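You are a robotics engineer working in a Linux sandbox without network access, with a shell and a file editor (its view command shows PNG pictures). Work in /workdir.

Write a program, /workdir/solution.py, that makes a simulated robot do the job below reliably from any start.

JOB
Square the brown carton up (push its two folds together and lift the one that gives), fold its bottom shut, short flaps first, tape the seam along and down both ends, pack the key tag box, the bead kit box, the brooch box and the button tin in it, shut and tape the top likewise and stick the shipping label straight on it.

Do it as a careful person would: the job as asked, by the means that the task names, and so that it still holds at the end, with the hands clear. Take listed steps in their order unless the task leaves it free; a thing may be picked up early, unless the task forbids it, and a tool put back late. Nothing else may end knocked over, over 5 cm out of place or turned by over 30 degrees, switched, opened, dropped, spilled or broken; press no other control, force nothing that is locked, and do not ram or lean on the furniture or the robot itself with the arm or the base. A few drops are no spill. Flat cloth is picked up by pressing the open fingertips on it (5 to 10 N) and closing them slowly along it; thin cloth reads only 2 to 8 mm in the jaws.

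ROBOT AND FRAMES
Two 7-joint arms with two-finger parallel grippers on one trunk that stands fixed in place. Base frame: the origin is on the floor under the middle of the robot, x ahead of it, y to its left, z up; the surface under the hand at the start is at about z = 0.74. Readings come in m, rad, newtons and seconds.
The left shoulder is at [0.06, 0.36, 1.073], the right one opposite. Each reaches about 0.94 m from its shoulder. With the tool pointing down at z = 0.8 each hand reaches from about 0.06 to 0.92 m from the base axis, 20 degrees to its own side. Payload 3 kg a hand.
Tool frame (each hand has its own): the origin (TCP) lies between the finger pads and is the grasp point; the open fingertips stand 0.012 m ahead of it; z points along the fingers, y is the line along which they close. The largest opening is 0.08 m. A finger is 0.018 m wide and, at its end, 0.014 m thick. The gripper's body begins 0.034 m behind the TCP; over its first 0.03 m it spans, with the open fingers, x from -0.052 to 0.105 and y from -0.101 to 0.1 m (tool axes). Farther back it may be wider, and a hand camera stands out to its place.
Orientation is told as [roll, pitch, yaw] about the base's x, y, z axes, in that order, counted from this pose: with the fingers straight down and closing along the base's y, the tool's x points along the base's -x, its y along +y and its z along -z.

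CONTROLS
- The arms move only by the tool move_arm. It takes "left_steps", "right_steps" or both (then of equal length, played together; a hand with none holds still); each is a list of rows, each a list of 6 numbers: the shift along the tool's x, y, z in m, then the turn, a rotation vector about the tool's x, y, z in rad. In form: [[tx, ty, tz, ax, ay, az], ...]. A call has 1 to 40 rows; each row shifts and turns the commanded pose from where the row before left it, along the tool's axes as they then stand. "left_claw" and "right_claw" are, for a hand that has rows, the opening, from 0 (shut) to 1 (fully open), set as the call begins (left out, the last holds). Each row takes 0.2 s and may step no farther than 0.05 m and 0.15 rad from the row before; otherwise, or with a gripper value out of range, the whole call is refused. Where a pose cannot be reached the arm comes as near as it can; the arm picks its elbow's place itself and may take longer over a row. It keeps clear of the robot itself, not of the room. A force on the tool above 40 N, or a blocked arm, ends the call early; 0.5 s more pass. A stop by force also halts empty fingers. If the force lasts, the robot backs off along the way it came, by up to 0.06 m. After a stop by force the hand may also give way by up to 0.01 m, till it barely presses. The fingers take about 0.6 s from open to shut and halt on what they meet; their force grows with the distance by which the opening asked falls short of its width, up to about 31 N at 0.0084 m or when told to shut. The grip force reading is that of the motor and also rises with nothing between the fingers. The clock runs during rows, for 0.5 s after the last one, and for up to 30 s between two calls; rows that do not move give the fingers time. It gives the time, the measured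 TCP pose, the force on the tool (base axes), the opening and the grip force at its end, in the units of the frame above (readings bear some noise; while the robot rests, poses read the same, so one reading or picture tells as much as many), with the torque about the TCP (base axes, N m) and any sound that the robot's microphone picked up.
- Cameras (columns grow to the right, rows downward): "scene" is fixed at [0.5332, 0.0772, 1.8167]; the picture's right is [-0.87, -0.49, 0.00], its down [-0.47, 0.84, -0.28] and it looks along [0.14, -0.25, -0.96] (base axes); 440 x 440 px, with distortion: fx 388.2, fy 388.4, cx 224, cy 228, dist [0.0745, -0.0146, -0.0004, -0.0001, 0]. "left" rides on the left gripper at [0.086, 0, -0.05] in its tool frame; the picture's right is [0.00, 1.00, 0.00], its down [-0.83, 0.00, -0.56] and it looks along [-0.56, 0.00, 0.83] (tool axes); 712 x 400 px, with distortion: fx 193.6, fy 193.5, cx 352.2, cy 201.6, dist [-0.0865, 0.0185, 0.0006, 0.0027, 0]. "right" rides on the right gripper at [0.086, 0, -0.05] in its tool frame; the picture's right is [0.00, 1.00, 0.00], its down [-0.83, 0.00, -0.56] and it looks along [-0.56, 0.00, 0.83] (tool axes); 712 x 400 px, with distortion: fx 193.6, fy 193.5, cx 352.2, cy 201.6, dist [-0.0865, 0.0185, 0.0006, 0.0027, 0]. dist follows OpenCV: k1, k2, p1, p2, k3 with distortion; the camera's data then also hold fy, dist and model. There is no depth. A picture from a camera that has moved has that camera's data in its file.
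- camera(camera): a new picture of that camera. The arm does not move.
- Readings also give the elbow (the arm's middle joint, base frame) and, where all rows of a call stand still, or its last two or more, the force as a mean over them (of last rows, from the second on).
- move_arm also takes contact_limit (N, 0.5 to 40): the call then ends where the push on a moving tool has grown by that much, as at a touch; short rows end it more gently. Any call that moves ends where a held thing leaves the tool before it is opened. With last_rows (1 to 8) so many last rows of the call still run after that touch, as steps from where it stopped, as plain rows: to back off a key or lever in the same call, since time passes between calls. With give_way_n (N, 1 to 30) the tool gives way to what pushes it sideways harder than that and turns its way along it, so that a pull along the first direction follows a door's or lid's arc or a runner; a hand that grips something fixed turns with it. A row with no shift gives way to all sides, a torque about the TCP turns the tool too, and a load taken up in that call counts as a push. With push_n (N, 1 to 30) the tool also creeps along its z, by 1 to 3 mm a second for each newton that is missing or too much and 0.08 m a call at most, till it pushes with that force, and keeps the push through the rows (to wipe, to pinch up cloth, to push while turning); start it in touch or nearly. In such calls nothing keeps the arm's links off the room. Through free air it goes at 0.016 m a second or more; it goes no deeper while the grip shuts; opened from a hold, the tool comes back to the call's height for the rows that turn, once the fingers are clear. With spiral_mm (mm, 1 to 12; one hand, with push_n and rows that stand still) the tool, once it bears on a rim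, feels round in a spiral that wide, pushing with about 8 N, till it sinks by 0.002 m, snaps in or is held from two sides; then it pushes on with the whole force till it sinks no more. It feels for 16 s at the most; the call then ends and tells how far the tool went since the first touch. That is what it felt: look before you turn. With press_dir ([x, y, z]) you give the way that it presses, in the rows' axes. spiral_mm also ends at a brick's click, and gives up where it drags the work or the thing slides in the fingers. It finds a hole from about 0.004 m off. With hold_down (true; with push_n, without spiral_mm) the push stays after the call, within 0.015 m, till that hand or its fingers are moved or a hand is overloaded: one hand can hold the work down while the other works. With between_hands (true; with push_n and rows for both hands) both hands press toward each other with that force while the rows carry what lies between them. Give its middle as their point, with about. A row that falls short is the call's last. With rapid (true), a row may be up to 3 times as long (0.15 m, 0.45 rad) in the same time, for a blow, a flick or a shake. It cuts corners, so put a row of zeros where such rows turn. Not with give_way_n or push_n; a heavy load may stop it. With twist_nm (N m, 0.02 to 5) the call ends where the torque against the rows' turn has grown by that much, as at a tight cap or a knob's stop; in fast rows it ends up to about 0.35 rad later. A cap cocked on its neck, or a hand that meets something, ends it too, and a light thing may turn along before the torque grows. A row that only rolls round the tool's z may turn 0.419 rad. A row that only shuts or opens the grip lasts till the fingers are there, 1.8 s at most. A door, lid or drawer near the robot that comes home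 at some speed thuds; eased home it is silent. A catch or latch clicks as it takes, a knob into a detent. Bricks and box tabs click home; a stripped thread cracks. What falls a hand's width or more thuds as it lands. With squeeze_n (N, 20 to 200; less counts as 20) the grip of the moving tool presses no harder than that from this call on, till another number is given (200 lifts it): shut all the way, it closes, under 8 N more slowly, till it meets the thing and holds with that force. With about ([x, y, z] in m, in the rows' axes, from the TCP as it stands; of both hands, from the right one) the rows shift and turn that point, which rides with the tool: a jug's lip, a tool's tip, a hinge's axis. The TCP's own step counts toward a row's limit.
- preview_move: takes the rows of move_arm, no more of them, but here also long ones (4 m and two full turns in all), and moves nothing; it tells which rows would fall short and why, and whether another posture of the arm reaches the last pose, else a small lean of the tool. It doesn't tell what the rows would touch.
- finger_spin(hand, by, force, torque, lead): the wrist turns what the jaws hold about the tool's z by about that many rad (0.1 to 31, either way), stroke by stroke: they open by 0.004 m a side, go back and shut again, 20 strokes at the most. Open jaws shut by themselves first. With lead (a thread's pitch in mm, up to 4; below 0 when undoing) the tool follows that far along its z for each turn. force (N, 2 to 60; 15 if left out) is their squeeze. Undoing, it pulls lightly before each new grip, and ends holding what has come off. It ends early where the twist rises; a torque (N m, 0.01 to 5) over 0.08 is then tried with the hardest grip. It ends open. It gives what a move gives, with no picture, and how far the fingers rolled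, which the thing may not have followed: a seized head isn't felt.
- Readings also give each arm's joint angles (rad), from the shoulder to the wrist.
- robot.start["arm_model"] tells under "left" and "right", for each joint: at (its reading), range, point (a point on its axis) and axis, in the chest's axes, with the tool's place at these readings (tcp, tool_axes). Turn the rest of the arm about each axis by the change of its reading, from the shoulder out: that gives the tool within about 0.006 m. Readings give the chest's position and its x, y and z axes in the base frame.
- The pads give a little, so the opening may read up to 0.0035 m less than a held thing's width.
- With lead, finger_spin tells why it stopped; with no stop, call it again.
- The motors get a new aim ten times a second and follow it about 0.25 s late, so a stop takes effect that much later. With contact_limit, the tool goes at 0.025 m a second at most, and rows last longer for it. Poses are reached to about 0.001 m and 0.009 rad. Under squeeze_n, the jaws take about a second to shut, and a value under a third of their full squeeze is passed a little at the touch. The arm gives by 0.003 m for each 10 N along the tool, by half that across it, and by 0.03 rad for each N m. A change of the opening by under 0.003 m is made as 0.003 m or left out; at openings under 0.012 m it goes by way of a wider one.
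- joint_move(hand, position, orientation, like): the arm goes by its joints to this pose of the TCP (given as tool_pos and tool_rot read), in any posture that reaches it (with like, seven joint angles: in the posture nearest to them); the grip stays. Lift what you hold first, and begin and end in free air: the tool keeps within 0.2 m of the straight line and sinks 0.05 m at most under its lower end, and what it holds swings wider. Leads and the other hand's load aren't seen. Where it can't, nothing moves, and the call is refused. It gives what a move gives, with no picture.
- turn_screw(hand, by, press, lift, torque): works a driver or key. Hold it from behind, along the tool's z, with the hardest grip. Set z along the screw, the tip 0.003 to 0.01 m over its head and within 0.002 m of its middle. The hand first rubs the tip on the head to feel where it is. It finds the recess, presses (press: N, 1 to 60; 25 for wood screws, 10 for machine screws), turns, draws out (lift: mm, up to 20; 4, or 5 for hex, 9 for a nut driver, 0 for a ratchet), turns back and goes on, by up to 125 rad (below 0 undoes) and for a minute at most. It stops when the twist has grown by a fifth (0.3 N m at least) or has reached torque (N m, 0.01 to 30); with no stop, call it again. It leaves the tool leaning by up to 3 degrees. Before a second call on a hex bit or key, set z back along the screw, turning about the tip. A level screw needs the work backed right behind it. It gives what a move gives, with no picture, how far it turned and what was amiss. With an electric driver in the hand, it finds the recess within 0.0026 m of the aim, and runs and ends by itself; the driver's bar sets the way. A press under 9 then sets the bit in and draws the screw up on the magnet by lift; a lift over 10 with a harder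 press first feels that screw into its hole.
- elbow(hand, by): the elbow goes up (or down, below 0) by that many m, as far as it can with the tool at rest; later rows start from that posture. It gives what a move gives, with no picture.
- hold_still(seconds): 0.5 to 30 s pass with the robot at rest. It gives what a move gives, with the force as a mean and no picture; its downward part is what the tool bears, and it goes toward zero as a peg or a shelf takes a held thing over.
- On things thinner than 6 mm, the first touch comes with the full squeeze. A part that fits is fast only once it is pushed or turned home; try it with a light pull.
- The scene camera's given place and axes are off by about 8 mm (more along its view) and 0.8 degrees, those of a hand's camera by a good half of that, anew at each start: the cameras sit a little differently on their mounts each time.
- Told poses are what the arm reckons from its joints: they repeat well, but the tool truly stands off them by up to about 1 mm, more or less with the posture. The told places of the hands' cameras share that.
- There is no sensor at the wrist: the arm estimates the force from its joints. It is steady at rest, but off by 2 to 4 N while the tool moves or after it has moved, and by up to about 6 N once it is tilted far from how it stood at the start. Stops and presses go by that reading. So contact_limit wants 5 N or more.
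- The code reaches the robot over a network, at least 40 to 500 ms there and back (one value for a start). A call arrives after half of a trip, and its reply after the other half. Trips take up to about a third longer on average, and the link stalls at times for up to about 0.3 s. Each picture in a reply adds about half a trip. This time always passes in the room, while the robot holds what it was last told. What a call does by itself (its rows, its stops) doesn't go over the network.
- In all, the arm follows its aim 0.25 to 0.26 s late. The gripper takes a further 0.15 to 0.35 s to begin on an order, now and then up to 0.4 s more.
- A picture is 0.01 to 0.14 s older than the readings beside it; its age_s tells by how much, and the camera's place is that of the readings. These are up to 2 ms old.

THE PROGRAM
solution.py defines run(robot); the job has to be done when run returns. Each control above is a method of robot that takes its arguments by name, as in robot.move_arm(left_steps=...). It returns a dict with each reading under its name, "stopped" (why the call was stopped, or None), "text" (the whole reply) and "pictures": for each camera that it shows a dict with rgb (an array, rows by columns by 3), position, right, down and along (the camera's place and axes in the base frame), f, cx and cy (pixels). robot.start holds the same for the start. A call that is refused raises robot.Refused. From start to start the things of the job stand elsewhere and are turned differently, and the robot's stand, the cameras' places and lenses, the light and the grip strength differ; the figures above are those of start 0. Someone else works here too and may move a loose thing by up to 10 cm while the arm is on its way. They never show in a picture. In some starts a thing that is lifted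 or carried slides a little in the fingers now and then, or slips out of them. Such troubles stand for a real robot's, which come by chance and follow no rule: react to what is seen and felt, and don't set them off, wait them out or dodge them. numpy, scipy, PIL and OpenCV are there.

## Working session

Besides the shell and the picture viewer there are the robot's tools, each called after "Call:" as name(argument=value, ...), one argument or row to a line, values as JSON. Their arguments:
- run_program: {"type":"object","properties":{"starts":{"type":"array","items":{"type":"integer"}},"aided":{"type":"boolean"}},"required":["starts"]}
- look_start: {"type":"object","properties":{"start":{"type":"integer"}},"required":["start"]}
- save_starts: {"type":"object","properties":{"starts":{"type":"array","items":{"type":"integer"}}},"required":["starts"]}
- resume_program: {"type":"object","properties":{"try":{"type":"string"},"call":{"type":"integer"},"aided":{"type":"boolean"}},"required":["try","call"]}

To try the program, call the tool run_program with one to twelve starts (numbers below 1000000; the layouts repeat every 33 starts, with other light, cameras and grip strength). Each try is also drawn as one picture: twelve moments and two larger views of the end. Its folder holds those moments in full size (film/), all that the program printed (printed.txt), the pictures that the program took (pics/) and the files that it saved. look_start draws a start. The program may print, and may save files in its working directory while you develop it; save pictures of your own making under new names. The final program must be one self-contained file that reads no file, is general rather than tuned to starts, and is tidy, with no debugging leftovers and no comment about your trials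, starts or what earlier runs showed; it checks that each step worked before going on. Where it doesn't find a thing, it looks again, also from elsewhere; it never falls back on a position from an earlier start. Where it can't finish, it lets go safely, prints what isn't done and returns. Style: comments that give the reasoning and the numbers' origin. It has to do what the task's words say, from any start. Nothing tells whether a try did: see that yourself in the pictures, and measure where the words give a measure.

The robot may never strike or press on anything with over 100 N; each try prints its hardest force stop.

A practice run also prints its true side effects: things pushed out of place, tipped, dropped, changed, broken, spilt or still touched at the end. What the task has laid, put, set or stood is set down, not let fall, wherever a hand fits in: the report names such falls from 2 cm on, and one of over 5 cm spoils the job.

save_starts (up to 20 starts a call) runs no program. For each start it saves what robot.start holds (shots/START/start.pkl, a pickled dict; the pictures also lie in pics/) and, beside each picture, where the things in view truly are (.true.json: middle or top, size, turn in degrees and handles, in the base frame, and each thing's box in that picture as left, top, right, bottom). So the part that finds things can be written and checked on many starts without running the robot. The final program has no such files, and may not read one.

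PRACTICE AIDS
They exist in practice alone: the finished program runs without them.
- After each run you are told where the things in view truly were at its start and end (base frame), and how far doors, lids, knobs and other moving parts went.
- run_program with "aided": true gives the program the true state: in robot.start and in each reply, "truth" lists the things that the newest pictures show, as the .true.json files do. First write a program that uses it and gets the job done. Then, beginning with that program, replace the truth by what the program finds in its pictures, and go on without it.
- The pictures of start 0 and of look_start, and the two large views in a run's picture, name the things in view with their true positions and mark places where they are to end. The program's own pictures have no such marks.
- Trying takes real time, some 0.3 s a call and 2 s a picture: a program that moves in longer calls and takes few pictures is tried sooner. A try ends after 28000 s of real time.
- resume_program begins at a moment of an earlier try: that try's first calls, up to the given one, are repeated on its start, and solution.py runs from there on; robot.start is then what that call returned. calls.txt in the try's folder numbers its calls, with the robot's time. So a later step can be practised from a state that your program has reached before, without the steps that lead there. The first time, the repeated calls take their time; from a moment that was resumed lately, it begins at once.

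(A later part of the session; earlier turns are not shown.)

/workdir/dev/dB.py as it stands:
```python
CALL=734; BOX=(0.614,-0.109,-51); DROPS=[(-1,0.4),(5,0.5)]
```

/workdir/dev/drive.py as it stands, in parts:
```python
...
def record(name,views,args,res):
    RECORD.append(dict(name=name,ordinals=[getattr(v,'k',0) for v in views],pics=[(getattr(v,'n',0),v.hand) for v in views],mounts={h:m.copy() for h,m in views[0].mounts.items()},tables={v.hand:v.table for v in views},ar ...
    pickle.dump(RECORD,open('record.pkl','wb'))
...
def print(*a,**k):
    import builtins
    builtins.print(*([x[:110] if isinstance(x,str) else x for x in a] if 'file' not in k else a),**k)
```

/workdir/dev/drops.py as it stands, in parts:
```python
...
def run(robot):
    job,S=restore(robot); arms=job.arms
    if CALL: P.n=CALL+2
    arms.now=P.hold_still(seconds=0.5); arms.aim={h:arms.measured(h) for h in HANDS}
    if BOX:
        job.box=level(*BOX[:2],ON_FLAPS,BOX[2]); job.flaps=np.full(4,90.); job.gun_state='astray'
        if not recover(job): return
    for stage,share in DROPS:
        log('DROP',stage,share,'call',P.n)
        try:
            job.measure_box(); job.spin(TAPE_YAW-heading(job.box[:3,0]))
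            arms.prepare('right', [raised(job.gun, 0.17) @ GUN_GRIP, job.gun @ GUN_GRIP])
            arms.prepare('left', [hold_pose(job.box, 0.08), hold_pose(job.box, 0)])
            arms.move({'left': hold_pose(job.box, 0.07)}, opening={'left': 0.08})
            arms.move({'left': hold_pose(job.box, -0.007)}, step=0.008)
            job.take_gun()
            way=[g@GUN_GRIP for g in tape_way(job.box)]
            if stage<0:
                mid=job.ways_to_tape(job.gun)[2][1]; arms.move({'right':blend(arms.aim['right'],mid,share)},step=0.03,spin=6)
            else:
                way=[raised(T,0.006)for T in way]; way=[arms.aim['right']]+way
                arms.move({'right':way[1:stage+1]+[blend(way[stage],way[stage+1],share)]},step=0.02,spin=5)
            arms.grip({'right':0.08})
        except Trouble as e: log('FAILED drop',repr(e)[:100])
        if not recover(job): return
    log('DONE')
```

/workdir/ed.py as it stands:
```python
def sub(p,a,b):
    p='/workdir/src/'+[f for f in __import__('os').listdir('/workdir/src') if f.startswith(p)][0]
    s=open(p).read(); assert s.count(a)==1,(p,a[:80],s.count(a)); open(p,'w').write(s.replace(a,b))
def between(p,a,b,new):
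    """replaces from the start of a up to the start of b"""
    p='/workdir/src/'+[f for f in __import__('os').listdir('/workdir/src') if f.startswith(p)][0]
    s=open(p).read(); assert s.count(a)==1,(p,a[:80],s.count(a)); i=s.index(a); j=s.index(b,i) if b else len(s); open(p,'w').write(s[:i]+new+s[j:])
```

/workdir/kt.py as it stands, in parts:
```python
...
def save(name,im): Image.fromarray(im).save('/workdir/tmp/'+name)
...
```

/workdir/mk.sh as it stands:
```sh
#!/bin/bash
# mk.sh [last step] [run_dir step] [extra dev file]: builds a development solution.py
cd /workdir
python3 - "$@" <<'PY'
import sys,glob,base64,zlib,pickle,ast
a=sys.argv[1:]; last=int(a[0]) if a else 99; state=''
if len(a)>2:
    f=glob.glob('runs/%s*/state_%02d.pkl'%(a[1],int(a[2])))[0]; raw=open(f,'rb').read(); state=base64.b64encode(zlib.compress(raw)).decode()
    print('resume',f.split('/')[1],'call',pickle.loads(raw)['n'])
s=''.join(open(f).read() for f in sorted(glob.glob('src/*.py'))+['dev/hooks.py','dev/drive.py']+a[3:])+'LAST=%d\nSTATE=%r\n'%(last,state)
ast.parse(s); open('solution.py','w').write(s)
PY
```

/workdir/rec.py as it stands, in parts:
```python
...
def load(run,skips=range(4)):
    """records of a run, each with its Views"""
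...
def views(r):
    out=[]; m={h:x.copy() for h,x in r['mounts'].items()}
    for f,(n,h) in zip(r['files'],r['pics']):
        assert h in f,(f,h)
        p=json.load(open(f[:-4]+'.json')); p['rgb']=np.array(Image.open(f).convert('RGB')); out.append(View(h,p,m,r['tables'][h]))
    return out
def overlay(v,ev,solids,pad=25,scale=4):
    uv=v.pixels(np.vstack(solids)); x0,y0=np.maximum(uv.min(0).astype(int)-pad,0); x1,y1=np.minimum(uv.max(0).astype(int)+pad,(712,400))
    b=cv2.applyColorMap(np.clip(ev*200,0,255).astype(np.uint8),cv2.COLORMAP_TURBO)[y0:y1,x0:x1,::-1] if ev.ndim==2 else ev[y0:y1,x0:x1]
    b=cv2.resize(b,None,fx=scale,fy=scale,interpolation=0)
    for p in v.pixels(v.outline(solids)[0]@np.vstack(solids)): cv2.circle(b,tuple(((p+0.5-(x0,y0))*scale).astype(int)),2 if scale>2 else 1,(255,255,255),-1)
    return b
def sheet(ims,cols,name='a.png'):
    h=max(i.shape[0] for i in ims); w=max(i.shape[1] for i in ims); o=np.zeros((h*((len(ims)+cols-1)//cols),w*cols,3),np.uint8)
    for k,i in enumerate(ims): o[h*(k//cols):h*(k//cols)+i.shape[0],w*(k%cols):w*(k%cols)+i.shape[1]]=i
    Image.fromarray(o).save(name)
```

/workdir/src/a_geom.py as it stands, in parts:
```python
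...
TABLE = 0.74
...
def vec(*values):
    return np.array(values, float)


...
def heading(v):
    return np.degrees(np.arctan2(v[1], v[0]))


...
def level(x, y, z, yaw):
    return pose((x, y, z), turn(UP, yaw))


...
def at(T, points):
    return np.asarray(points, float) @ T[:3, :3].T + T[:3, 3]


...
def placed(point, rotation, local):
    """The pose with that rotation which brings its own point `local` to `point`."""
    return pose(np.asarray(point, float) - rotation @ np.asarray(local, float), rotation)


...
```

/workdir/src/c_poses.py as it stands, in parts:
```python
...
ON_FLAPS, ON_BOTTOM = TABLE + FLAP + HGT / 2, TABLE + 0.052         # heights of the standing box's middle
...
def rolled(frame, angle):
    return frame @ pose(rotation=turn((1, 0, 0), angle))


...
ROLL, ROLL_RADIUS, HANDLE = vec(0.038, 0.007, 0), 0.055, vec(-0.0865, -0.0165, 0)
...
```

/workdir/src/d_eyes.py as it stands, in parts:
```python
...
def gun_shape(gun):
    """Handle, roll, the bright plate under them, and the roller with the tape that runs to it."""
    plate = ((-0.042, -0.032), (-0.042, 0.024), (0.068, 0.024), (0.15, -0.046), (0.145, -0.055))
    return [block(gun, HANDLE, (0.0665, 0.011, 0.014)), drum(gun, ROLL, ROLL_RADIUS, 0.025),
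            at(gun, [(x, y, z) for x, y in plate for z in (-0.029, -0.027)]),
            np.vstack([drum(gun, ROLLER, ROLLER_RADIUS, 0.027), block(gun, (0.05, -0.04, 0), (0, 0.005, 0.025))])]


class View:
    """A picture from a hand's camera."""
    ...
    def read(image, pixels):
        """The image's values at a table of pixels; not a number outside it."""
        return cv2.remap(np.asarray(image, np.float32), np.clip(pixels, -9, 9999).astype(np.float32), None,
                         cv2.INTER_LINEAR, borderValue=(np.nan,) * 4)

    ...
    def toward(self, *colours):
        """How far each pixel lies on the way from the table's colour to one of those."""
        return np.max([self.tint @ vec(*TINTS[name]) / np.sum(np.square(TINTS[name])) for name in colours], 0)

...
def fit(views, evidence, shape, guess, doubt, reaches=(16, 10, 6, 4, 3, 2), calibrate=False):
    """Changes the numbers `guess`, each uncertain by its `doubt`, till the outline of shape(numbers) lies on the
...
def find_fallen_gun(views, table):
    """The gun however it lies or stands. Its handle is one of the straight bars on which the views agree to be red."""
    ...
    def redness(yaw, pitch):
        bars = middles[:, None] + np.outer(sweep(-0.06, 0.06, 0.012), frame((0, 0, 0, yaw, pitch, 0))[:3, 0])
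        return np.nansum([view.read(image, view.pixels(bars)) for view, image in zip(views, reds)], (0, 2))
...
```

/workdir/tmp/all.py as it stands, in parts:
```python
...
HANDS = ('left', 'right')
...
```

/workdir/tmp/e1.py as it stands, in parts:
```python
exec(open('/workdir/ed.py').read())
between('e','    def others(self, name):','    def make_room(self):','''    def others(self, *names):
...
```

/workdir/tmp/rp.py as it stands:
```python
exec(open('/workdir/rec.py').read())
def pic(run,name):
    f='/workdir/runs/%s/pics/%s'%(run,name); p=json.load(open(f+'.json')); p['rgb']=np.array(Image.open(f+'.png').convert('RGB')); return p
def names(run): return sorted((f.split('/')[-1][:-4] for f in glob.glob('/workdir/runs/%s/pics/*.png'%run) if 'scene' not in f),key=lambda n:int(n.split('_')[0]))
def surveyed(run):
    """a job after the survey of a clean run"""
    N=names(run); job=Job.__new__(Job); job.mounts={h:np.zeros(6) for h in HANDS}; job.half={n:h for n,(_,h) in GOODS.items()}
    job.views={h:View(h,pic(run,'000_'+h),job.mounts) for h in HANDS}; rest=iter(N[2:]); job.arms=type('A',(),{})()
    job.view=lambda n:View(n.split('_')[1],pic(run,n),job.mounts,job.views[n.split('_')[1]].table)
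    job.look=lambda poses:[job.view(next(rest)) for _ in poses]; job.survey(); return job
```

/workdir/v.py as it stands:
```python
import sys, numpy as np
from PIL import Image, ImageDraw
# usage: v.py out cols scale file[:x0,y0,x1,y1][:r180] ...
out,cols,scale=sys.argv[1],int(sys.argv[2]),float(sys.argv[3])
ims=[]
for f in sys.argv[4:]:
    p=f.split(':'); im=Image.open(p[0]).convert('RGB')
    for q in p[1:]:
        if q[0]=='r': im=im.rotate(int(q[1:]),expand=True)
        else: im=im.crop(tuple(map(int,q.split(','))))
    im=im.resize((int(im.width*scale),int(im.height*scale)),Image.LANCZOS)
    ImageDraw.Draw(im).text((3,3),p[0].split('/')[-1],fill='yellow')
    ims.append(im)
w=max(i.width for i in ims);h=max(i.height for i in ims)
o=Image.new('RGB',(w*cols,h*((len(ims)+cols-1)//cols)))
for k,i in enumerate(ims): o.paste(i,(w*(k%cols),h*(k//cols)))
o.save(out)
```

```bash
cd /workdir; sed -n '/^def find_fallen_gun/,/^def find_label/p;/^def find_gun/,/^$/p;/^def gun_evidence/,/^$/p' src/d_eyes.py; ls runs/138_start105/pics | grep png | tail -82 | head -14 | tr '\n' ' '; ls runs/138_start105/pics | grep -c png;  F=$(ls runs/138_start105/pics/*_right.png | tail -18 | head -6); python3 v.py tmp/o.png 2 1 $F
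```

```text
def find_gun(views, table):
    rolls = peaks(patches(views, 'orange', TABLE + 0.04, 0.11) * patches(views, 'red', TABLE + 0.055, 0.07), table)
    guesses = [(*(roll - (turn(UP, yaw) @ ROLL)[:2]), yaw) for roll in rolls[:1] for yaw in range(-180, 180, 15)]
    return located(views, [1.3 * view.toward('red', 'orange') for view in views], lambda gun: gun_shape(gun)[:2],
                   TABLE + GUN_MIDDLE, guesses, 0.42)

def find_fallen_gun(views, table):
    """The gun however it lies or stands. Its handle is one of the straight bars on which the views agree to be red."""
    def frame(numbers):
        return placed(numbers[:3], Rotation.from_euler('ZYX', numbers[3:], degrees=True).as_matrix(), HANDLE)
    heights = TABLE + sweep(0.02, 0.25, 0.01)
    red = np.dstack([share_of(views, ['red', 'pink'], height) * table for height in heights])
    cells = np.argwhere(red > max(red.max() - 0.4, 0.3))
    if not len(cells):
        return None
    middles = np.c_[GRID[tuple(cells[:, :2].T)], heights[cells[:, 2]]][::len(cells) // 1500 + 1]
    reds = [ndimage.gaussian_filter(1. * view.shows('red') + view.shows('pink'), 2) for view in views]

    def redness(yaw, pitch):
        bars = middles[:, None] + np.outer(sweep(-0.06, 0.06, 0.012), frame((0, 0, 0, yaw, pitch, 0))[:3, 0])
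        return np.nansum([view.read(image, view.pixels(bars)) for view, image in zip(views, reds)], (0, 2))
    ways = list(product(range(0, 180, 10), range(-60, 61, 15)))
    scores, guesses = np.array([redness(*way) for way in ways]), []
    for _ in range(3):
        way, best = np.unravel_index(scores.argmax(), scores.shape)
        (yaw, pitch), middle = ways[way], middles[best]
        guesses += [(*middle, *ahead, roll) for ahead in ((yaw, pitch), (yaw + 180, -pitch))
                    for roll in range(0, 360, 30)]
        scores[:, np.linalg.norm(middles - middle, axis=1) < 0.07] = 0
    # Handle and roll are found by their colours. Only the whole outline tells surely which way up they are.
    coloured, doubt = [1.3 * view.toward('red', 'orange') for view in views], (0.02, 0.02, 0.02, 10, 10, 15)
    rough = [fit(views, coloured, lambda numbers: gun_shape(frame(numbers))[:2], guess, doubt, (16, 8, 4))[0]
             for guess in guesses]
    numbers, support = best_fit(views, [np.linalg.norm(view.tint, axis=2) / 0.24 for view in views],
                                lambda numbers: gun_shape(frame(numbers)), rough, doubt)
    sunk = TABLE - gun_points(frame(numbers))[:, 2].min()
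    return raised(frame(numbers), max(sunk, 0)) if support >= 0.4 and sunk < 0.015 else None


def find_label(views, table):
254_right.png 263_right.png 277_left.png 278_right.png 284_right.png 288_right.png 292_right.png 296_right.png 299_right.png 302_right.png 307_right.png 311_right.png 315_right.png 320_right.png 124
```

View /workdir/tmp/o.png

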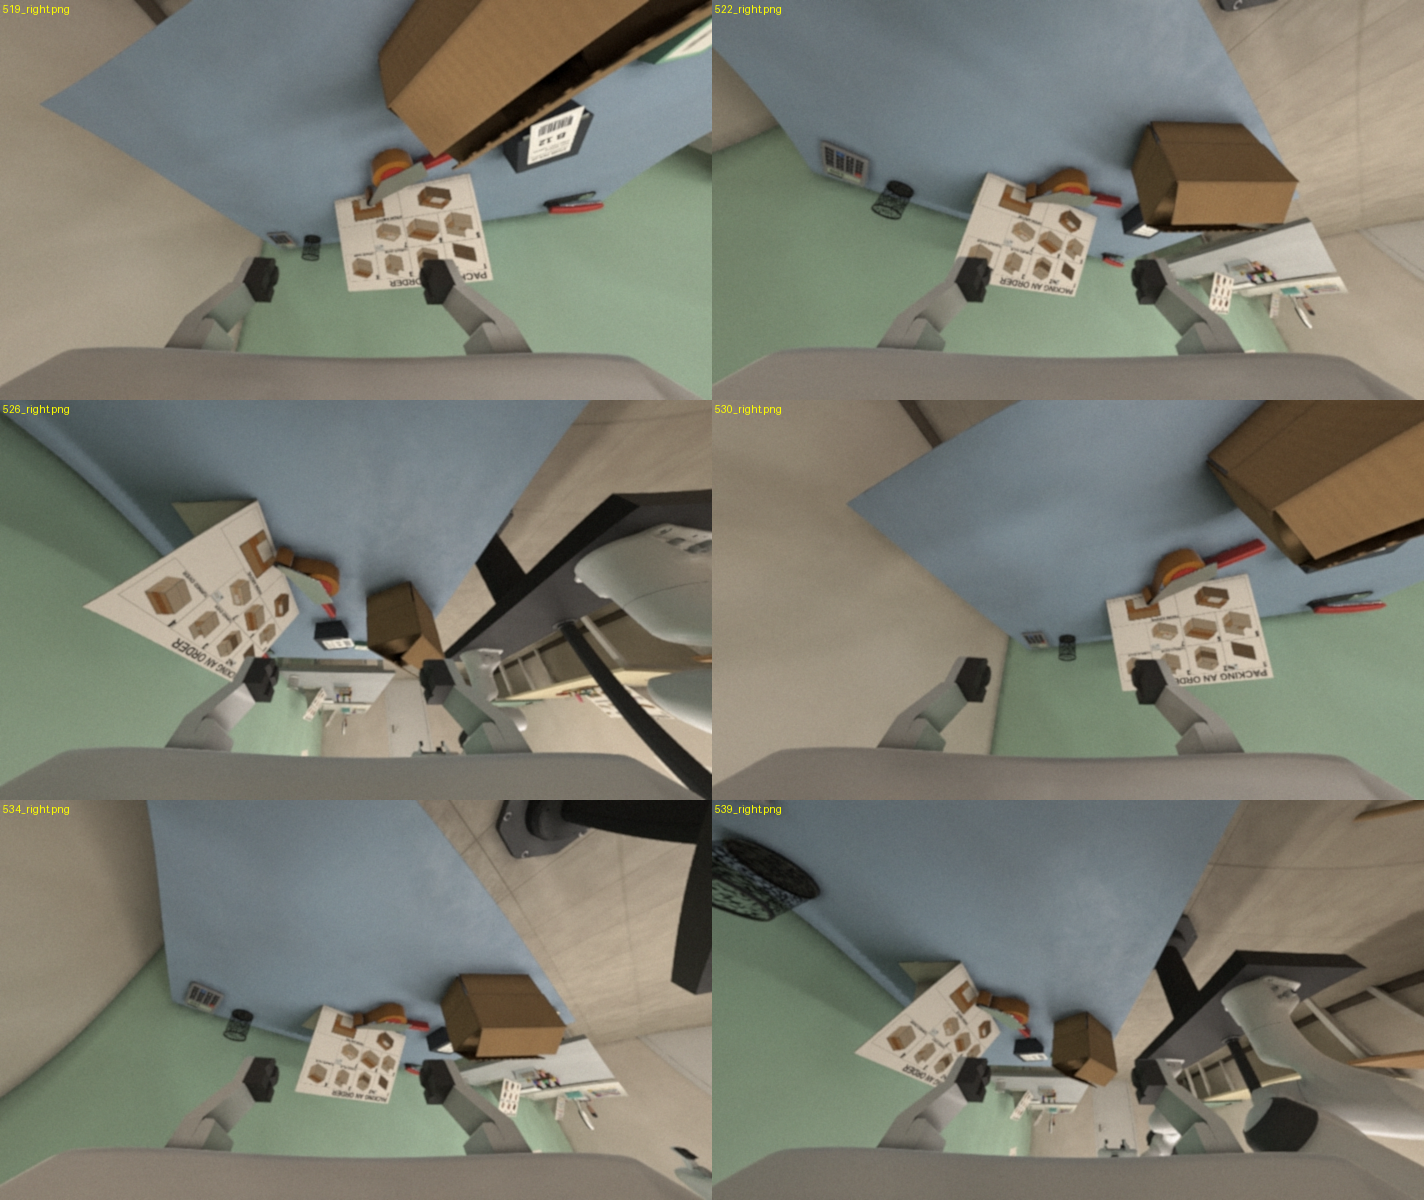

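```bash
cd /workdir; sed -n '/^def find_table/,/^def patches/p' src/d_eyes.py | head -20; cat > tmp/t105.py <<'EOF'
exec(open('/workdir/tmp/rp.py').read())
job=surveyed('138_start105'); print('front',job.front,'home',np.round(job.gun[:3,3],3),heading(job.gun[:3,0]),[(np.round(F[:3,3],3),np.round(h,3)) for F,h in job.leaflet])
pickle.dump({k:v for k,v in job.__dict__.items() if k in('mounts','table','front','gun','leaflet','label')}|{'tables':{h:v.table for h,v in job.views.items()}},open('j105.pkl','wb'))
N=[n for n in names('138_start105') if int(n.split('_')[0])>278]; N=N[:18]
_bf=best_fit
def best_fit(*a):
    r=_bf(*a); print('   ',np.round(r[0],3),'s%.2f'%r[1]); return r
for k in range(0,len(N),3):
    print(N[k:k+3]); g=find_fallen_gun([job.view(n) for n in N[k:k+3]],job.table); print('    ->',None if g is None else np.round(g[:3,3],3))
print(np.round(at(rolled(level(0.845,-0.229,0.767,-74),180),HANDLE),3))
EOF
cd tmp; time python3 t105.py
```

```text
def find_table(views):
    """The places of GRID on the table. What lies on it may cut its bare surface into several parts."""
    parts = ndimage.label(ndimage.binary_opening(share_of(views, ['table'], TABLE) > 0.45, iterations=3))[0]
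    bare = (parts > 0) & (np.bincount(parts.ravel())[parts] * CELL ** 2 > 0.015)
    hull = cv2.convexHull(np.argwhere(bare)[:, ::-1].astype(np.int32))
    return cv2.fillConvexPoly(np.zeros(bare.shape, np.uint8), hull, 1) > 0


def find_leaflet(views, table, label):
    """The room that the leaflet takes, as a box, if there is one. All views agree on white along its foot."""
    white = (share_of(views, ['white'], TABLE) > 0.75) & ndimage.binary_erosion(table, iterations=4)
    white &= np.linalg.norm(GRID - label[:2, 3], axis=2) > 0.16
    foot = GRID[ndimage.binary_opening(white, np.ones((2, 20)))]        # longer than any label on the goods
    if not len(foot):
        return []
    low, high = foot.min(0), foot.max(0)
    frame = pose((low[0], (low[1] + high[1]) / 2, TABLE), turn((0, 1, 0), 15))      # it leans back
    return [(frame @ pose((0.15, 0, 0.2)), (0.15, (high[1] - low[1]) / 2, 0.25))]


front 0.415 home [ 0.703 -0.542  0.769] -1.905444639629862 [(array([ 1.092, -0.265,  0.894]), array([0.15, 0.22, 0.25]))]
['284_right', '288_right', '292_right']
    [  0.842  -0.141   0.756 284.443  -3.585 176.22 ] s0.50
    -> [ 0.848 -0.229  0.767]
['296_right', '299_right', '302_right']
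    [  0.853  -0.11    0.719 -28.712  50.008 139.599] s0.38
    -> None
['307_right', '311_right', '315_right']
    [  0.829  -0.136   0.765 268.421 -13.137 288.008] s0.44
    -> None
['320_right', '323_right', '327_right']
    [  0.817  -0.169   0.789 -20.175  39.157 186.99 ] s0.28
    -> None
['330_right', '333_right', '337_right']
    [  0.845  -0.14    0.752 -58.887  18.231 119.312] s0.34
    -> None
['342_right', '346_right', '350_right']
    [  0.821  -0.139   0.771 262.763 -15.626 296.672] s0.44
    -> None
[ 0.837 -0.141  0.767]
real	0m39.191s
user	0m38.633s
sys	0m0.319s
```

```bash
cd /workdir; cat > tmp/gset.py <<'EOF'
import os; os.environ['OMP_NUM_THREADS']=os.environ['OPENBLAS_NUM_THREADS']='1'
exec(open('/workdir/tmp/rp.py').read()); cv2.setNumThreads(1)
def cases():
    """(tag, maker of views, table, truth)"""
    out=[]; J=pickle.load(open('/workdir/tmp/j105.pkl','rb')); N=[n for n in names('138_start105') if int(n.split('_')[0])>278][:18]
    for k in range(0,18,3): out.append(('105:%s'%N[k][:3],('clean','138_start105',N[k:k+3],J),J['table'],dict(centre=[0.845,-0.229,0.767],yaw=-74,tilt=176)))
    for d in sorted(glob.glob('/workdir/runs/1[0123]*/record.pkl')):
        run=d.split('/')[-2]
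        try: R=load(run)
        except Exception: continue
        last=None
        for k,r in enumerate(R):
            t=r['truth'].get('red tape gun')
            if r['name']!='find_fallen_gun' or not t or None in r['files'] or not all(h in f for f,(n,h) in zip(r['files'],r['pics'])): continue
            out.append(('%s:%d'%(run,k),('rec',r),r['args'][0],t))
    return out
def made(m):
    if m[0]=='rec': return views(m[1])
    _,run,N,J=m; return [View('right',pic(run,n),J['mounts'],J['tables']['right']) for n in N]
if __name__=='__main__':
    C=cases(); pickle.dump(C,open('gcases.pkl','wb')); import collections
    print(len(C),collections.Counter((round(t['tilt']/10)*10,round(t['centre'][2],2)) for *_,t in C))
    T=placed((0.842,-0.141,0.757),Rotation.from_euler('ZYX',(284.4,-3.6,176.2),degrees=True).as_matrix(),HANDLE); ims=[]
    frame=lambda n:placed(n[:3],Rotation.from_euler('ZYX',n[3:],degrees=True).as_matrix(),HANDLE)
    for c in C[:6]:
        V=made(c[1]); n,s=fit(V,[np.linalg.norm(v.tint,axis=2)/0.24 for v in V],lambda n:gun_shape(frame(n)),vec(0.842,-0.141,0.757,284.4,-3.6,176.2),(0.02,0.02,0.02,10,10,15),(4,3,2)); print(c[0],np.round(n,3),round(s,2))
    for v,nm in zip(made(C[1][1]),C[1][1][2]):
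        ims+=[overlay(v,pic('138_start105',nm)['rgb'],gun_shape(T),15,3),overlay(v,1.3*v.toward('red','orange'),gun_shape(T),15,3),overlay(v,np.linalg.norm(v.tint,axis=2)/0.24,gun_shape(T),15,3)]
    sheet(ims,3)
EOF
cd tmp; python3 gset.py
```

```text
205 Counter({(0, 0.77): 95, (180, 0.77): 60, (90, 0.79): 31, (90, 0.83): 10, (170, 0.77): 9})
105:284 [  0.842  -0.141   0.756 284.387  -3.648 176.206] 0.51
105:296 [  0.841  -0.141   0.757 284.399  -3.76  177.367] 0.6
105:307 [  0.845  -0.137   0.755 284.513  -3.025 176.723] 0.53
105:320 [  0.842  -0.14    0.756 284.282  -4.045 178.756] 0.34
105:330 [  0.84   -0.142   0.759 284.449  -3.393 176.957] 0.58
105:342 [  0.844  -0.138   0.755 284.55   -3.04  176.962] 0.53
```

View /workdir/tmp/a.png

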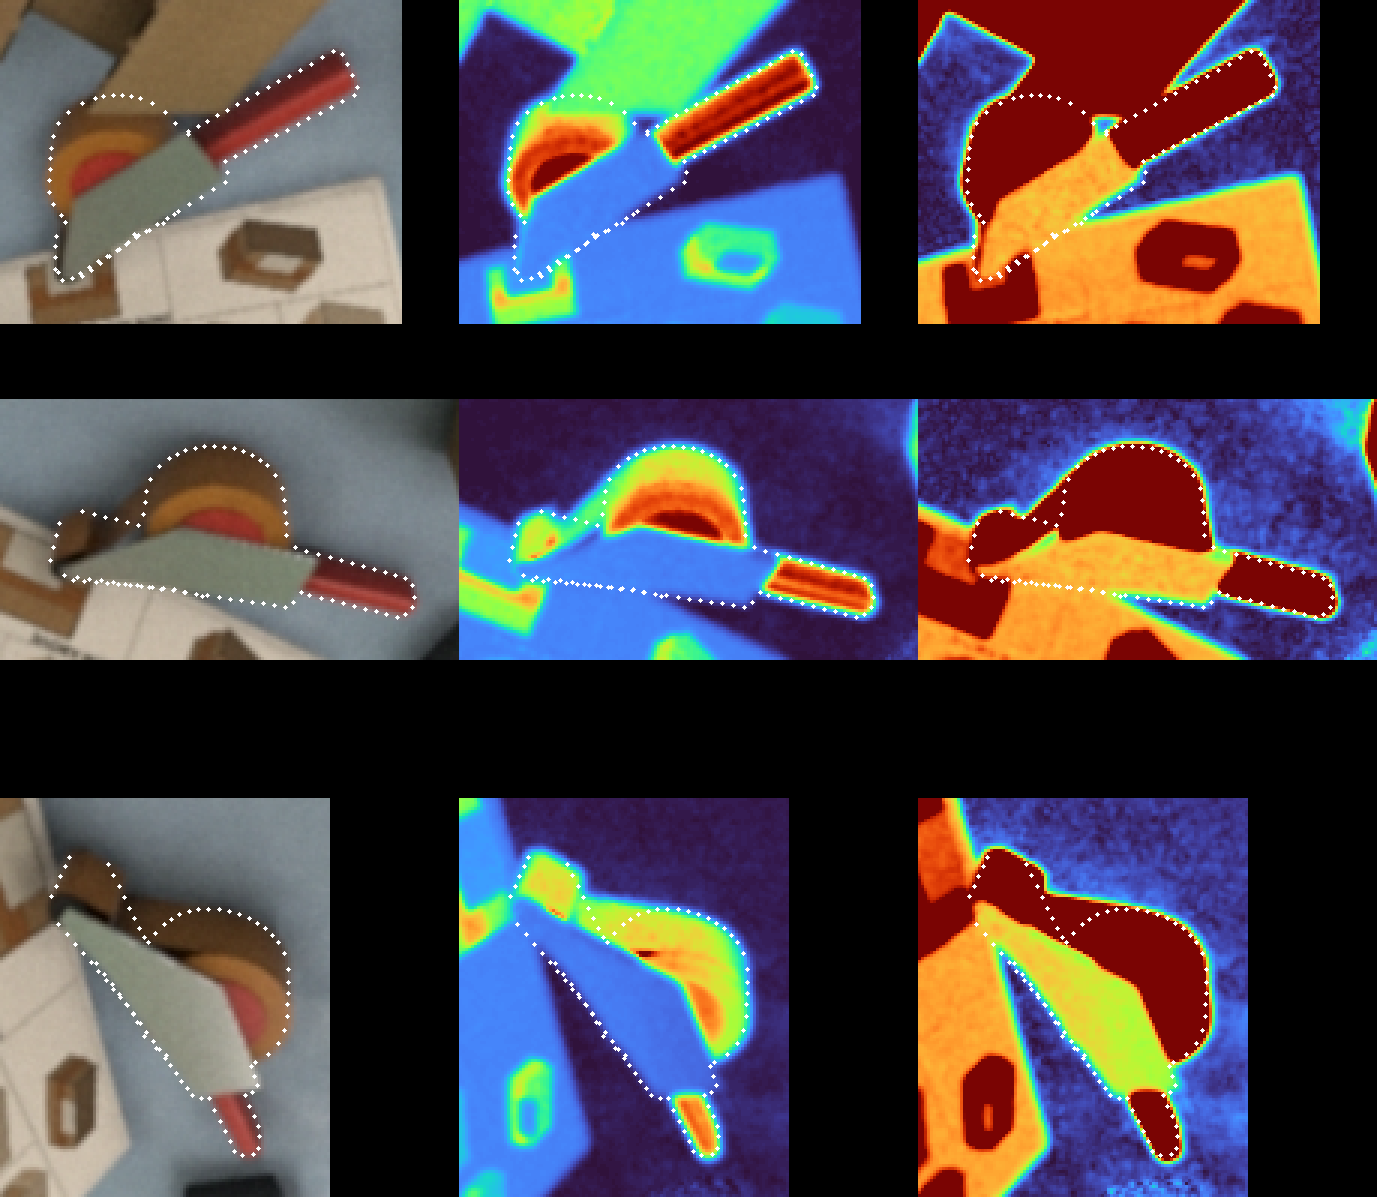

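```bash
cd /workdir; cat > tmp/gt.py <<'EOF'
exec(open('/workdir/tmp/gset.py').read().split("if __name__")[0])
import time
C=pickle.load(open('gcases.pkl','rb')); seen={}; S=[]
for c in C:
    t=c[3]; key=(c[0].split(':')[0],tuple(np.round(np.array(t['centre'])/0.03)),round(t['tilt']/30))
    seen[key]=seen.get(key,0)+1
    if c[0].startswith('105:') or seen[key]<=1 and (t['tilt']>20 or len(seen)%3==0): S.append(c)
def one(c):
    t=c[3]; t0=time.time(); g=find_fallen_gun(made(c[1]),c[2])
    if g is None: return 'NONE',c[0],t,time.time()-t0
    e=np.linalg.norm(g[:3,3]-t['centre']); a=abs(np.degrees(np.arccos(g[2,2]))-t['tilt'])
    return ('ok' if e<0.012 and a<12 else 'WRONG %.3f %.0f'%(e,a)),c[0],t,time.time()-t0
if __name__=='__main__':
    from multiprocessing import Pool
    R=Pool(2).map(one,S,1); print(len(R),'ok',sum(r[0]=='ok' for r in R),'mean s %.1f'%np.mean([r[3] for r in R]))
    for r in R:
        if r[0]!='ok': print(r[0],r[1],r[2]['centre'],r[2]['yaw'],r[2]['tilt'])
EOF
cd tmp; timeout 280 python3 gt.py; cd ..; python3 - <<'EOF'
exec(open('/workdir/ed.py').read())
sub('d','''    scores, guesses = np.array([redness(*way) for way in ways]), []
''','''    scores, guesses, upside_down = np.array([redness(*way) for way in ways]), [], []
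''')
sub('d','''        scores[:, np.linalg.norm(middles - middle, axis=1) < 0.07] = 0
''','''        upside_down += [(*middle[:2], TABLE + 0.017, yaw, -4, 177) for yaw in range(0, 360, 20)]    # as it rests then
        scores[:, np.linalg.norm(middles - middle, axis=1) < 0.07] = 0
''')
sub('d','''    # Handle and roll are found by their colours. Only the whole outline tells surely which way up they are.
''','''    # Handle and roll are found by their colours, unless the plate lies on top and hides half of them.
    # Only the whole outline tells surely which way up they are.
''')
sub('d','lambda numbers: gun_shape(frame(numbers)), rough, doubt)','lambda numbers: gun_shape(frame(numbers)), rough + upside_down, doubt)')
EOF
cd tmp; timeout 290 python3 gt.py
```

```text
73 ok 65 mean s 6.3
NONE 105:296 [0.845, -0.229, 0.767] -74 176
NONE 105:307 [0.845, -0.229, 0.767] -74 176
NONE 105:320 [0.845, -0.229, 0.767] -74 176
NONE 105:330 [0.845, -0.229, 0.767] -74 176
NONE 105:342 [0.845, -0.229, 0.767] -74 176
NONE 113_start13:18 [0.607, -0.638, 0.789] 19.0 90
WRONG 0.026 6 114_start18:1 [0.843, -0.395, 0.789] 154.0 90
NONE 133_start21:47 [0.752, -0.479, 0.767] 126.0 175
```

```bash
cd /workdir; grep -n "upside_down" src/d_eyes.py | cut -c1-140; pkill -f gt.py; cd tmp; timeout 560 python3 gt.py
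```

```text
359:    scores, guesses, upside_down = np.array([redness(*way) for way in ways]), [], []
365:        upside_down += [(*middle[:2], TABLE + 0.017, yaw, -4, 177) for yaw in range(0, 360, 20)]    # as it rests then
373:                                lambda numbers: gun_shape(frame(numbers)), rough + upside_down, doubt)
73 ok 70 mean s 7.5
NONE 105:320 [0.845, -0.229, 0.767] -74 176
NONE 113_start13:18 [0.607, -0.638, 0.789] 19.0 90
WRONG 0.026 6 114_start18:1 [0.843, -0.395, 0.789] 154.0 90
```

```bash
cd /workdir; cat > tmp/mkstate.py <<'EOF'
exec(open('/workdir/tmp/rp.py').read())
job=surveyed('138_start105'); S=pickle.load(open('/workdir/runs/133_start21/state_05.pkl','rb'))
d={k:v for k,v in job.__dict__.items() if k not in('views','arms','view','look')}
d.update(flat=None,site=vec(0.585,-0.11),box=level(0.584,-0.111,ON_FLAPS,-53),bottom=0,flaps=vec(88,88,52,52),former=[],gun_state='astray')
for n,p in (('key tag box',(0.694,0.213,-10)),('bead kit box',(0.506,0.32,0)),('brooch box',(0.581,0.24,0)),('button tin',(0.478,0.22,0))): d['goods'][n]=level(*p[:2],d['goods'][n][2,3],p[2])
S.update(job=d,tables=[job.views[h].table for h in HANDS],n=529); pickle.dump(S,open('/workdir/runs/138_start105/state_05.pkl','wb'))
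EOF
cd tmp; python3 mkstate.py; cd ..; echo "CALL=529; BOX=(0.584,-0.111,-53); DROPS=[(-1,0.1),(-1,0.6),(0,0.5)]" > dev/dB.py; sed -i 's/job.flaps=np.full(4,90.); job.gun_state/job.flaps=vec(88,88,52,52); job.gun_state/' dev/drops.py; ./mk.sh 99 138_start105 5 dev/drops.py dev/dB.py
```

```text
resume 138_start105 call 529
```

Call:
resume_program(
  try="138_start105",
  call=529,
  aided=true,
)

```text
start 105: the program ran to its end; ended at 2692 s after 581 calls; force stops 0; side effects: none; picture: runs/139_start105/film.png
truly, at the start (base frame, m): brown carton middle [0.589, -0.212, 0.742], turned -79.0 degrees; key tag box middle [0.69, -0.015, 0.754], turned 26.0 degrees; brown carton inside top [0.545, -0.221, 0.818], turned -79.0 degrees; bead kit box middle [0.508, 0.109, 0.757], turned -82.0 degrees; brooch box middle [0.595, 0.21, 0.756], turned 49.0 degrees; button tin middle [0.521, -0.004, 0.754], turned 141.0 degrees; shipping label middle [0.805, 0.056, 0.815], turned -75.0 degrees; brown carton back bottom flap middle [0.53, -0.376, 0.751], turned to 0.0 degrees (shut 90.0, open 0.0); brown carton front bottom flap middle [0.501, -0.229, 0.742], turned to 0.0 degrees (shut 90.0, open 0.0); brown carton back wall middle [0.617, -0.359, 0.751], turned to 178.0 degrees (shut 90.0, open 0.0); brown carton left bottom flap middle [0.498, -0.194, 0.748], turned to 0.0 degrees (shut 90.0, open 0.0); brown carton left wall middle [0.582, -0.178, 0.748], turned to 2.0 degrees (shut 90.0, open 0.0); brown carton back top flap middle [0.704, -0.343, 0.751], turned to 0.0 degrees (shut 90.0, open 0.0); brown carton front top flap middle [0.676, -0.196, 0.742], turned to 0.0 degrees (shut 90.0, open 0.0); brown carton left top flap middle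 [0.665, -0.162, 0.748], turned to 0.0 degrees (shut 90.0, open 0.0); label feeder middle [0.83, 0.062, 0.777], turned -75.0 degrees
truly, at the end (base frame, m): brown carton middle [0.502, -0.115, 0.866], turned -49.0 degrees; key tag box middle [0.694, 0.213, 0.754], turned -10.0 degrees; brown carton inside top [0.56, -0.065, 0.911], turned -49.0 degrees; bead kit box middle [0.506, 0.32, 0.757], turned 0.0 degrees; brooch box middle [0.581, 0.24, 0.756], turned 90.0 degrees; button tin middle [0.478, 0.22, 0.754], turned 141.0 degrees; shipping label middle [0.805, 0.056, 0.815], turned -75.0 degrees; red tape gun middle [0.702, -0.542, 0.769], turned -1.0 degrees; brown carton left bottom flap middle [0.513, -0.013, 0.914], turned to 88.8 degrees (shut 90.0, open 0.0); brown carton left wall middle [0.49, 0.017, 0.866], turned to 87.4 degrees (shut 90.0, open 0.0)
truly, parts that move: brown carton back bottom flap turns from 90 (shut) to 0 (open) degrees: 0 at the start, -1.1 to 90.3 on the way, 53.3 at the end; brown carton front bottom flap turns from 90 (shut) to 0 (open) degrees: 0 at the start, 0 to 90.3 on the way, 53.2 at the end; brown carton back wall turns from 90 (shut) to 0 (open) degrees: 178 at the start, 45 to 178 on the way, 92.6 at the end; brown carton left bottom flap turns from 90 (shut) to 0 (open) degrees: 0 at the start, -0.1 to 145.6 on the way, 88.8 at the end; brown carton left wall turns from 90 (shut) to 0 (open) degrees: 2 at the start, 2 to 135 on the way, 87.4 at the end; brown carton back top flap turns from 90 (shut) to 0 (open) degrees: 0 at the start, -0.4 to 2.6 on the way, 1.4 at the end; brown carton front top flap turns from 90 (shut) to 0 (open) degrees: 0 at the start, 0 to 3.6 on the way, 0.6 at the end; brown carton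 left top flap turns from 90 (shut) to 0 (open) degrees: 0 at the start, -0.1 to 0 on the way, -0.1 at the end
```

```bash
cd /workdir; grep -E "SEE|PLAN|FAIL|RECOV|DROP|DONE|GAVE|thud|ease" runs/139_start105/log.txt | sed 's/ q\[[^]]*\]//g' | cut -c1-170
```

```text
  SEE#542 fallen [0.847 -0.228 0.767] ypr [-76 -4 177] s0.50 true None
  SEE#553 fallen [0.846 -0.229 0.766] ypr [-76 -4 177] s0.60 true ([0.845, -0.229, 0.767], -74.0, 176)
  PLAN none
  SEE#573 fallen [0.771 -0.288 0.766] ypr [-76 -3 177] s0.76 true ([0.771, -0.289, 0.767], -75.0, 176)
  PLAN none
  SEE#592 fallen [0.699 -0.35 0.768] ypr [-76 0 179] s0.70 true ([0.698, -0.351, 0.769], -75.0, 180)
  PLAN none
  SEE#609 fallen [0.624 -0.415 0.77] ypr [-76 0 178] s0.70 true ([0.624, -0.417, 0.769], -75.0, 180)
  PLAN grip [-0.07 -0.017 -0.003] z [0 0 1] laid ypr [-133 30 -85]
  SEE#632 fallen [0.621 -0.432 0.79] ypr [-99 -21 -88] s0.63 true ([0.62, -0.433, 0.789], -99.0, 90)
  SEE#643 fallen [0.621 -0.433 0.789] ypr [-99 -21 -89] s0.59 true ([0.62, -0.433, 0.789], -99.0, 90)
  PLAN grip [0.032 -0.028 0] z [0.17 0.98 -0] laid ypr [0 0 -40]
  SEE#666 fallen [0.701 -0.526 0.771] ypr [1 -1 -2] s0.70 true ([0.7, -0.527, 0.769], 0.0, 0)
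  PLAN grip [-0.045 -0.016 0.003] z [0 0 -1] laid ypr [-0 0 0]
  SEE#689 fallen [0.705 -0.54 0.771] ypr [-0 -1 -4] s0.69 true ([0.702, -0.541, 0.769], -1.0, 0)
RECOVERED
DROP -1 0.1 call 689
  SEE#696 box at [0.582 -0.103 -52.974] skew -1 flaps [83 84 53 54] e -1.8 -2.5 0.9 s0.63 true z0.866 [88 88 53 53] walls [90 90 90]
  SEE#703 gun at [0.701 -0.54 -0.39] e -0.9 0.8 0.6 s0.84
#711 t1704  R [0.77 -0.38 1.075] F[2.4 -1.7 0.5] w0.0801 >> heard: thud
  SEE#727 fallen [0.833 -0.311 0.77] ypr [120 -1 1] s0.65 true ([0.832, -0.311, 0.769], 119.0, 0)
  PLAN none
  SEE#748 fallen [0.747 -0.361 0.773] ypr [121 -3 -4] s0.69 true ([0.748, -0.361, 0.769], 120.0, 0)
  PLAN grip [-0.045 -0.017 0.003] z [0 -0 -1] laid ypr [-0 0 -0]
  SEE#771 fallen [0.706 -0.54 0.771] ypr [-0 -1 -4] s0.71 true ([0.704, -0.541, 0.769], -1.0, 0)
RECOVERED
DROP -1 0.6 call 771
  SEE#778 box at [0.576 -0.092 -51.403] skew -0 flaps [84 83 54 55] e -1.3 -1.9 1.0 s0.65 true z0.866 [88 88 53 53] walls [89 91 89]
  SEE#785 gun at [0.703 -0.54 -0.367] e -1.1 1.3 0.6 s0.84
#793 t1904  R [0.71 -0.42 1.078] F[3.2 -1.2 -2.4] w0.0801 >> heard: thud
  SEE#809 fallen [0.652 -0.458 0.767] ypr [60 -2 177] s0.63 true ([0.652, -0.457, 0.767], 60.0, 176)
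  SEE#820 fallen [0.643 -0.454 0.766] ypr [58 -2 178] s0.65 true ([0.642, -0.455, 0.767], 59.0, 176)
  PLAN grip [-0.07 -0.017 -0.003] z [-0 0 1] laid ypr [-133 30 -85]
  SEE#844 fallen [0.713 -0.59 0.819] ypr [-117 27 -91] s0.51 true ([0.712, -0.59, 0.817], -117.0, 90)
  PLAN grip [0.02 -0.024 0] z [0.5 0.87 0] laid ypr [0 0 -40]
FAILED fetch Slipped('what was held has left the hand') arrive:310 < move:295 < fetch_gun:1896 < recover:2265
  SEE#864 fallen [0.689 -0.562 0.819] ypr [-114 27 -90] s0.70 true ([0.689, -0.562, 0.817], -115.0, 90)
  SEE#876 fallen [0.692 -0.561 0.819] ypr [-115 28 -90] s0.53 true ([0.689, -0.562, 0.817], -115.0, 90)
  PLAN grip [0.02 -0.024 -0] z [0.5 0.87 0] laid ypr [0 0 -40]
  SEE#899 fallen [0.693 -0.526 0.771] ypr [-7 -1 -3] s0.72 true ([0.692, -0.528, 0.769], -8.0, 0)
  PLAN grip [-0.045 -0.017 0.003] z [-0 0 -1] laid ypr [0 0 0]
  SEE#922 fallen [0.705 -0.54 0.771] ypr [-0 -1 -4] s0.71 true ([0.703, -0.541, 0.769], -2.0, 0)
RECOVERED
DROP 0 0.5 call 922
  SEE#929 box at [0.567 -0.081 -51.025] skew 0 flaps [84 82 54 55] e -1.5 -1.9 0.6 s0.64 true z0.866 [88 88 53 53] walls [88 92 88]
  SEE#936 gun at [0.702 -0.541 -0.587] e -0.8 0.4 1.4 s0.85
#944 t2284  R [0.778 -0.341 1.078] F[2.8 0.2 0.5] w0.0795 >> heard: thud
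  SEE#960 fallen [0.874 -0.423 0.767] ypr [131 -3 177] s0.66 true ([0.873, -0.424, 0.767], 132.0, 176)
  SEE#971 fallen [0.874 -0.422 0.767] ypr [131 -3 176] s0.67 true ([0.873, -0.424, 0.767], 132.0, 176)
  PLAN none
  SEE#991 fallen [0.779 -0.442 0.767] ypr [135 -4 177] s0.64 true ([0.779, -0.443, 0.767], 135.0, 176)
  PLAN none
  SEE#1011 fallen [0.683 -0.46 0.767] ypr [136 -4 177] s0.66 true ([0.683, -0.462, 0.767], 136.0, 176)
  PLAN grip [-0.07 -0.016 -0.003] z [-0 0 1] laid ypr [-133 30 -85]
  SEE#1033 fallen [0.663 -0.592 0.828] ypr [-100 49 -90] s0.57 true ([0.662, -0.59, 0.827], -100.0, 90)
  PLAN grip [0.02 -0.024 0] z [0.5 0.87 0] laid ypr [0 0 -40]
FAILED fetch Slipped('what was held has left the hand') arrive:310 < move:295 < fetch_gun:1896 < recover:2265
  SEE#1053 fallen [0.623 -0.476 0.828] ypr [-83 49 -91] s0.59 true ([0.622, -0.475, 0.827], -84.0, 90)
  SEE#1064 fallen [0.624 -0.474 0.829] ypr [-84 49 -89] s0.48 true ([0.622, -0.475, 0.827], -84.0, 90)
  PLAN grip [0.02 -0.024 0] z [0.5 0.87 0] laid ypr [0 0 -40]
  SEE#1087 fallen [0.695 -0.526 0.771] ypr [-1 -1 -3] s0.71 true ([0.693, -0.528, 0.769], -3.0, 0)
  PLAN grip [-0.045 -0.016 0.003] z [-0 -0 -1] laid ypr [0 0 0]
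  SEE#1110 fallen [0.704 -0.54 0.771] ypr [-0 -1 -4] s0.72 true ([0.702, -0.542, 0.769], -1.0, 0)
RECOVERED
DONE
```

```bash
cd /workdir; cat src/*.py > solution.py; awk 'length>120{print FILENAME":"FNR": "length}' solution.py; python3 -c "import solution; print('ok')"; grep -c -E "pickle|truth" solution.py; rm -rf old/src_140; cp -r src old/src_140; cat > ends.py <<'EOF'
import sys,glob
from PIL import Image,ImageDraw
R=[d for a in sys.argv[1:] for d in sorted(glob.glob('/workdir/runs/%s*'%a))]; o=Image.new('RGB',(1400,300*len(R)))
for i,d in enumerate(R):
    o.paste(Image.open(d+'/film.png').crop((120,600,520,1000)).resize((300,300)),(0,300*i))
    P=sorted(glob.glob(d+'/pics/*_right.png'),key=lambda f:int(f.split('/')[-1].split('_')[0])); L=sorted(glob.glob(d+'/pics/*_left.png'),key=lambda f:int(f.split('/')[-1].split('_')[0]))
    o.paste(Image.open(P[-1]).crop((200,20,520,260)).resize((400,300),Image.LANCZOS).rotate(180),(300,300*i))
    o.paste(Image.open(L[-1]).crop((230,110,470,290)).resize((400,300),Image.LANCZOS).rotate(180),(700,300*i))
    o.paste(Image.open(sorted(glob.glob(d+'/film/*.png'))[0]).resize((300,300)),(1100,300*i))
    ImageDraw.Draw(o).text((4,300*i+4),d.split('/')[-1],fill=(255,255,0))
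o.save('/workdir/tmp/o.png')
EOF
```

```text
ok
0
```

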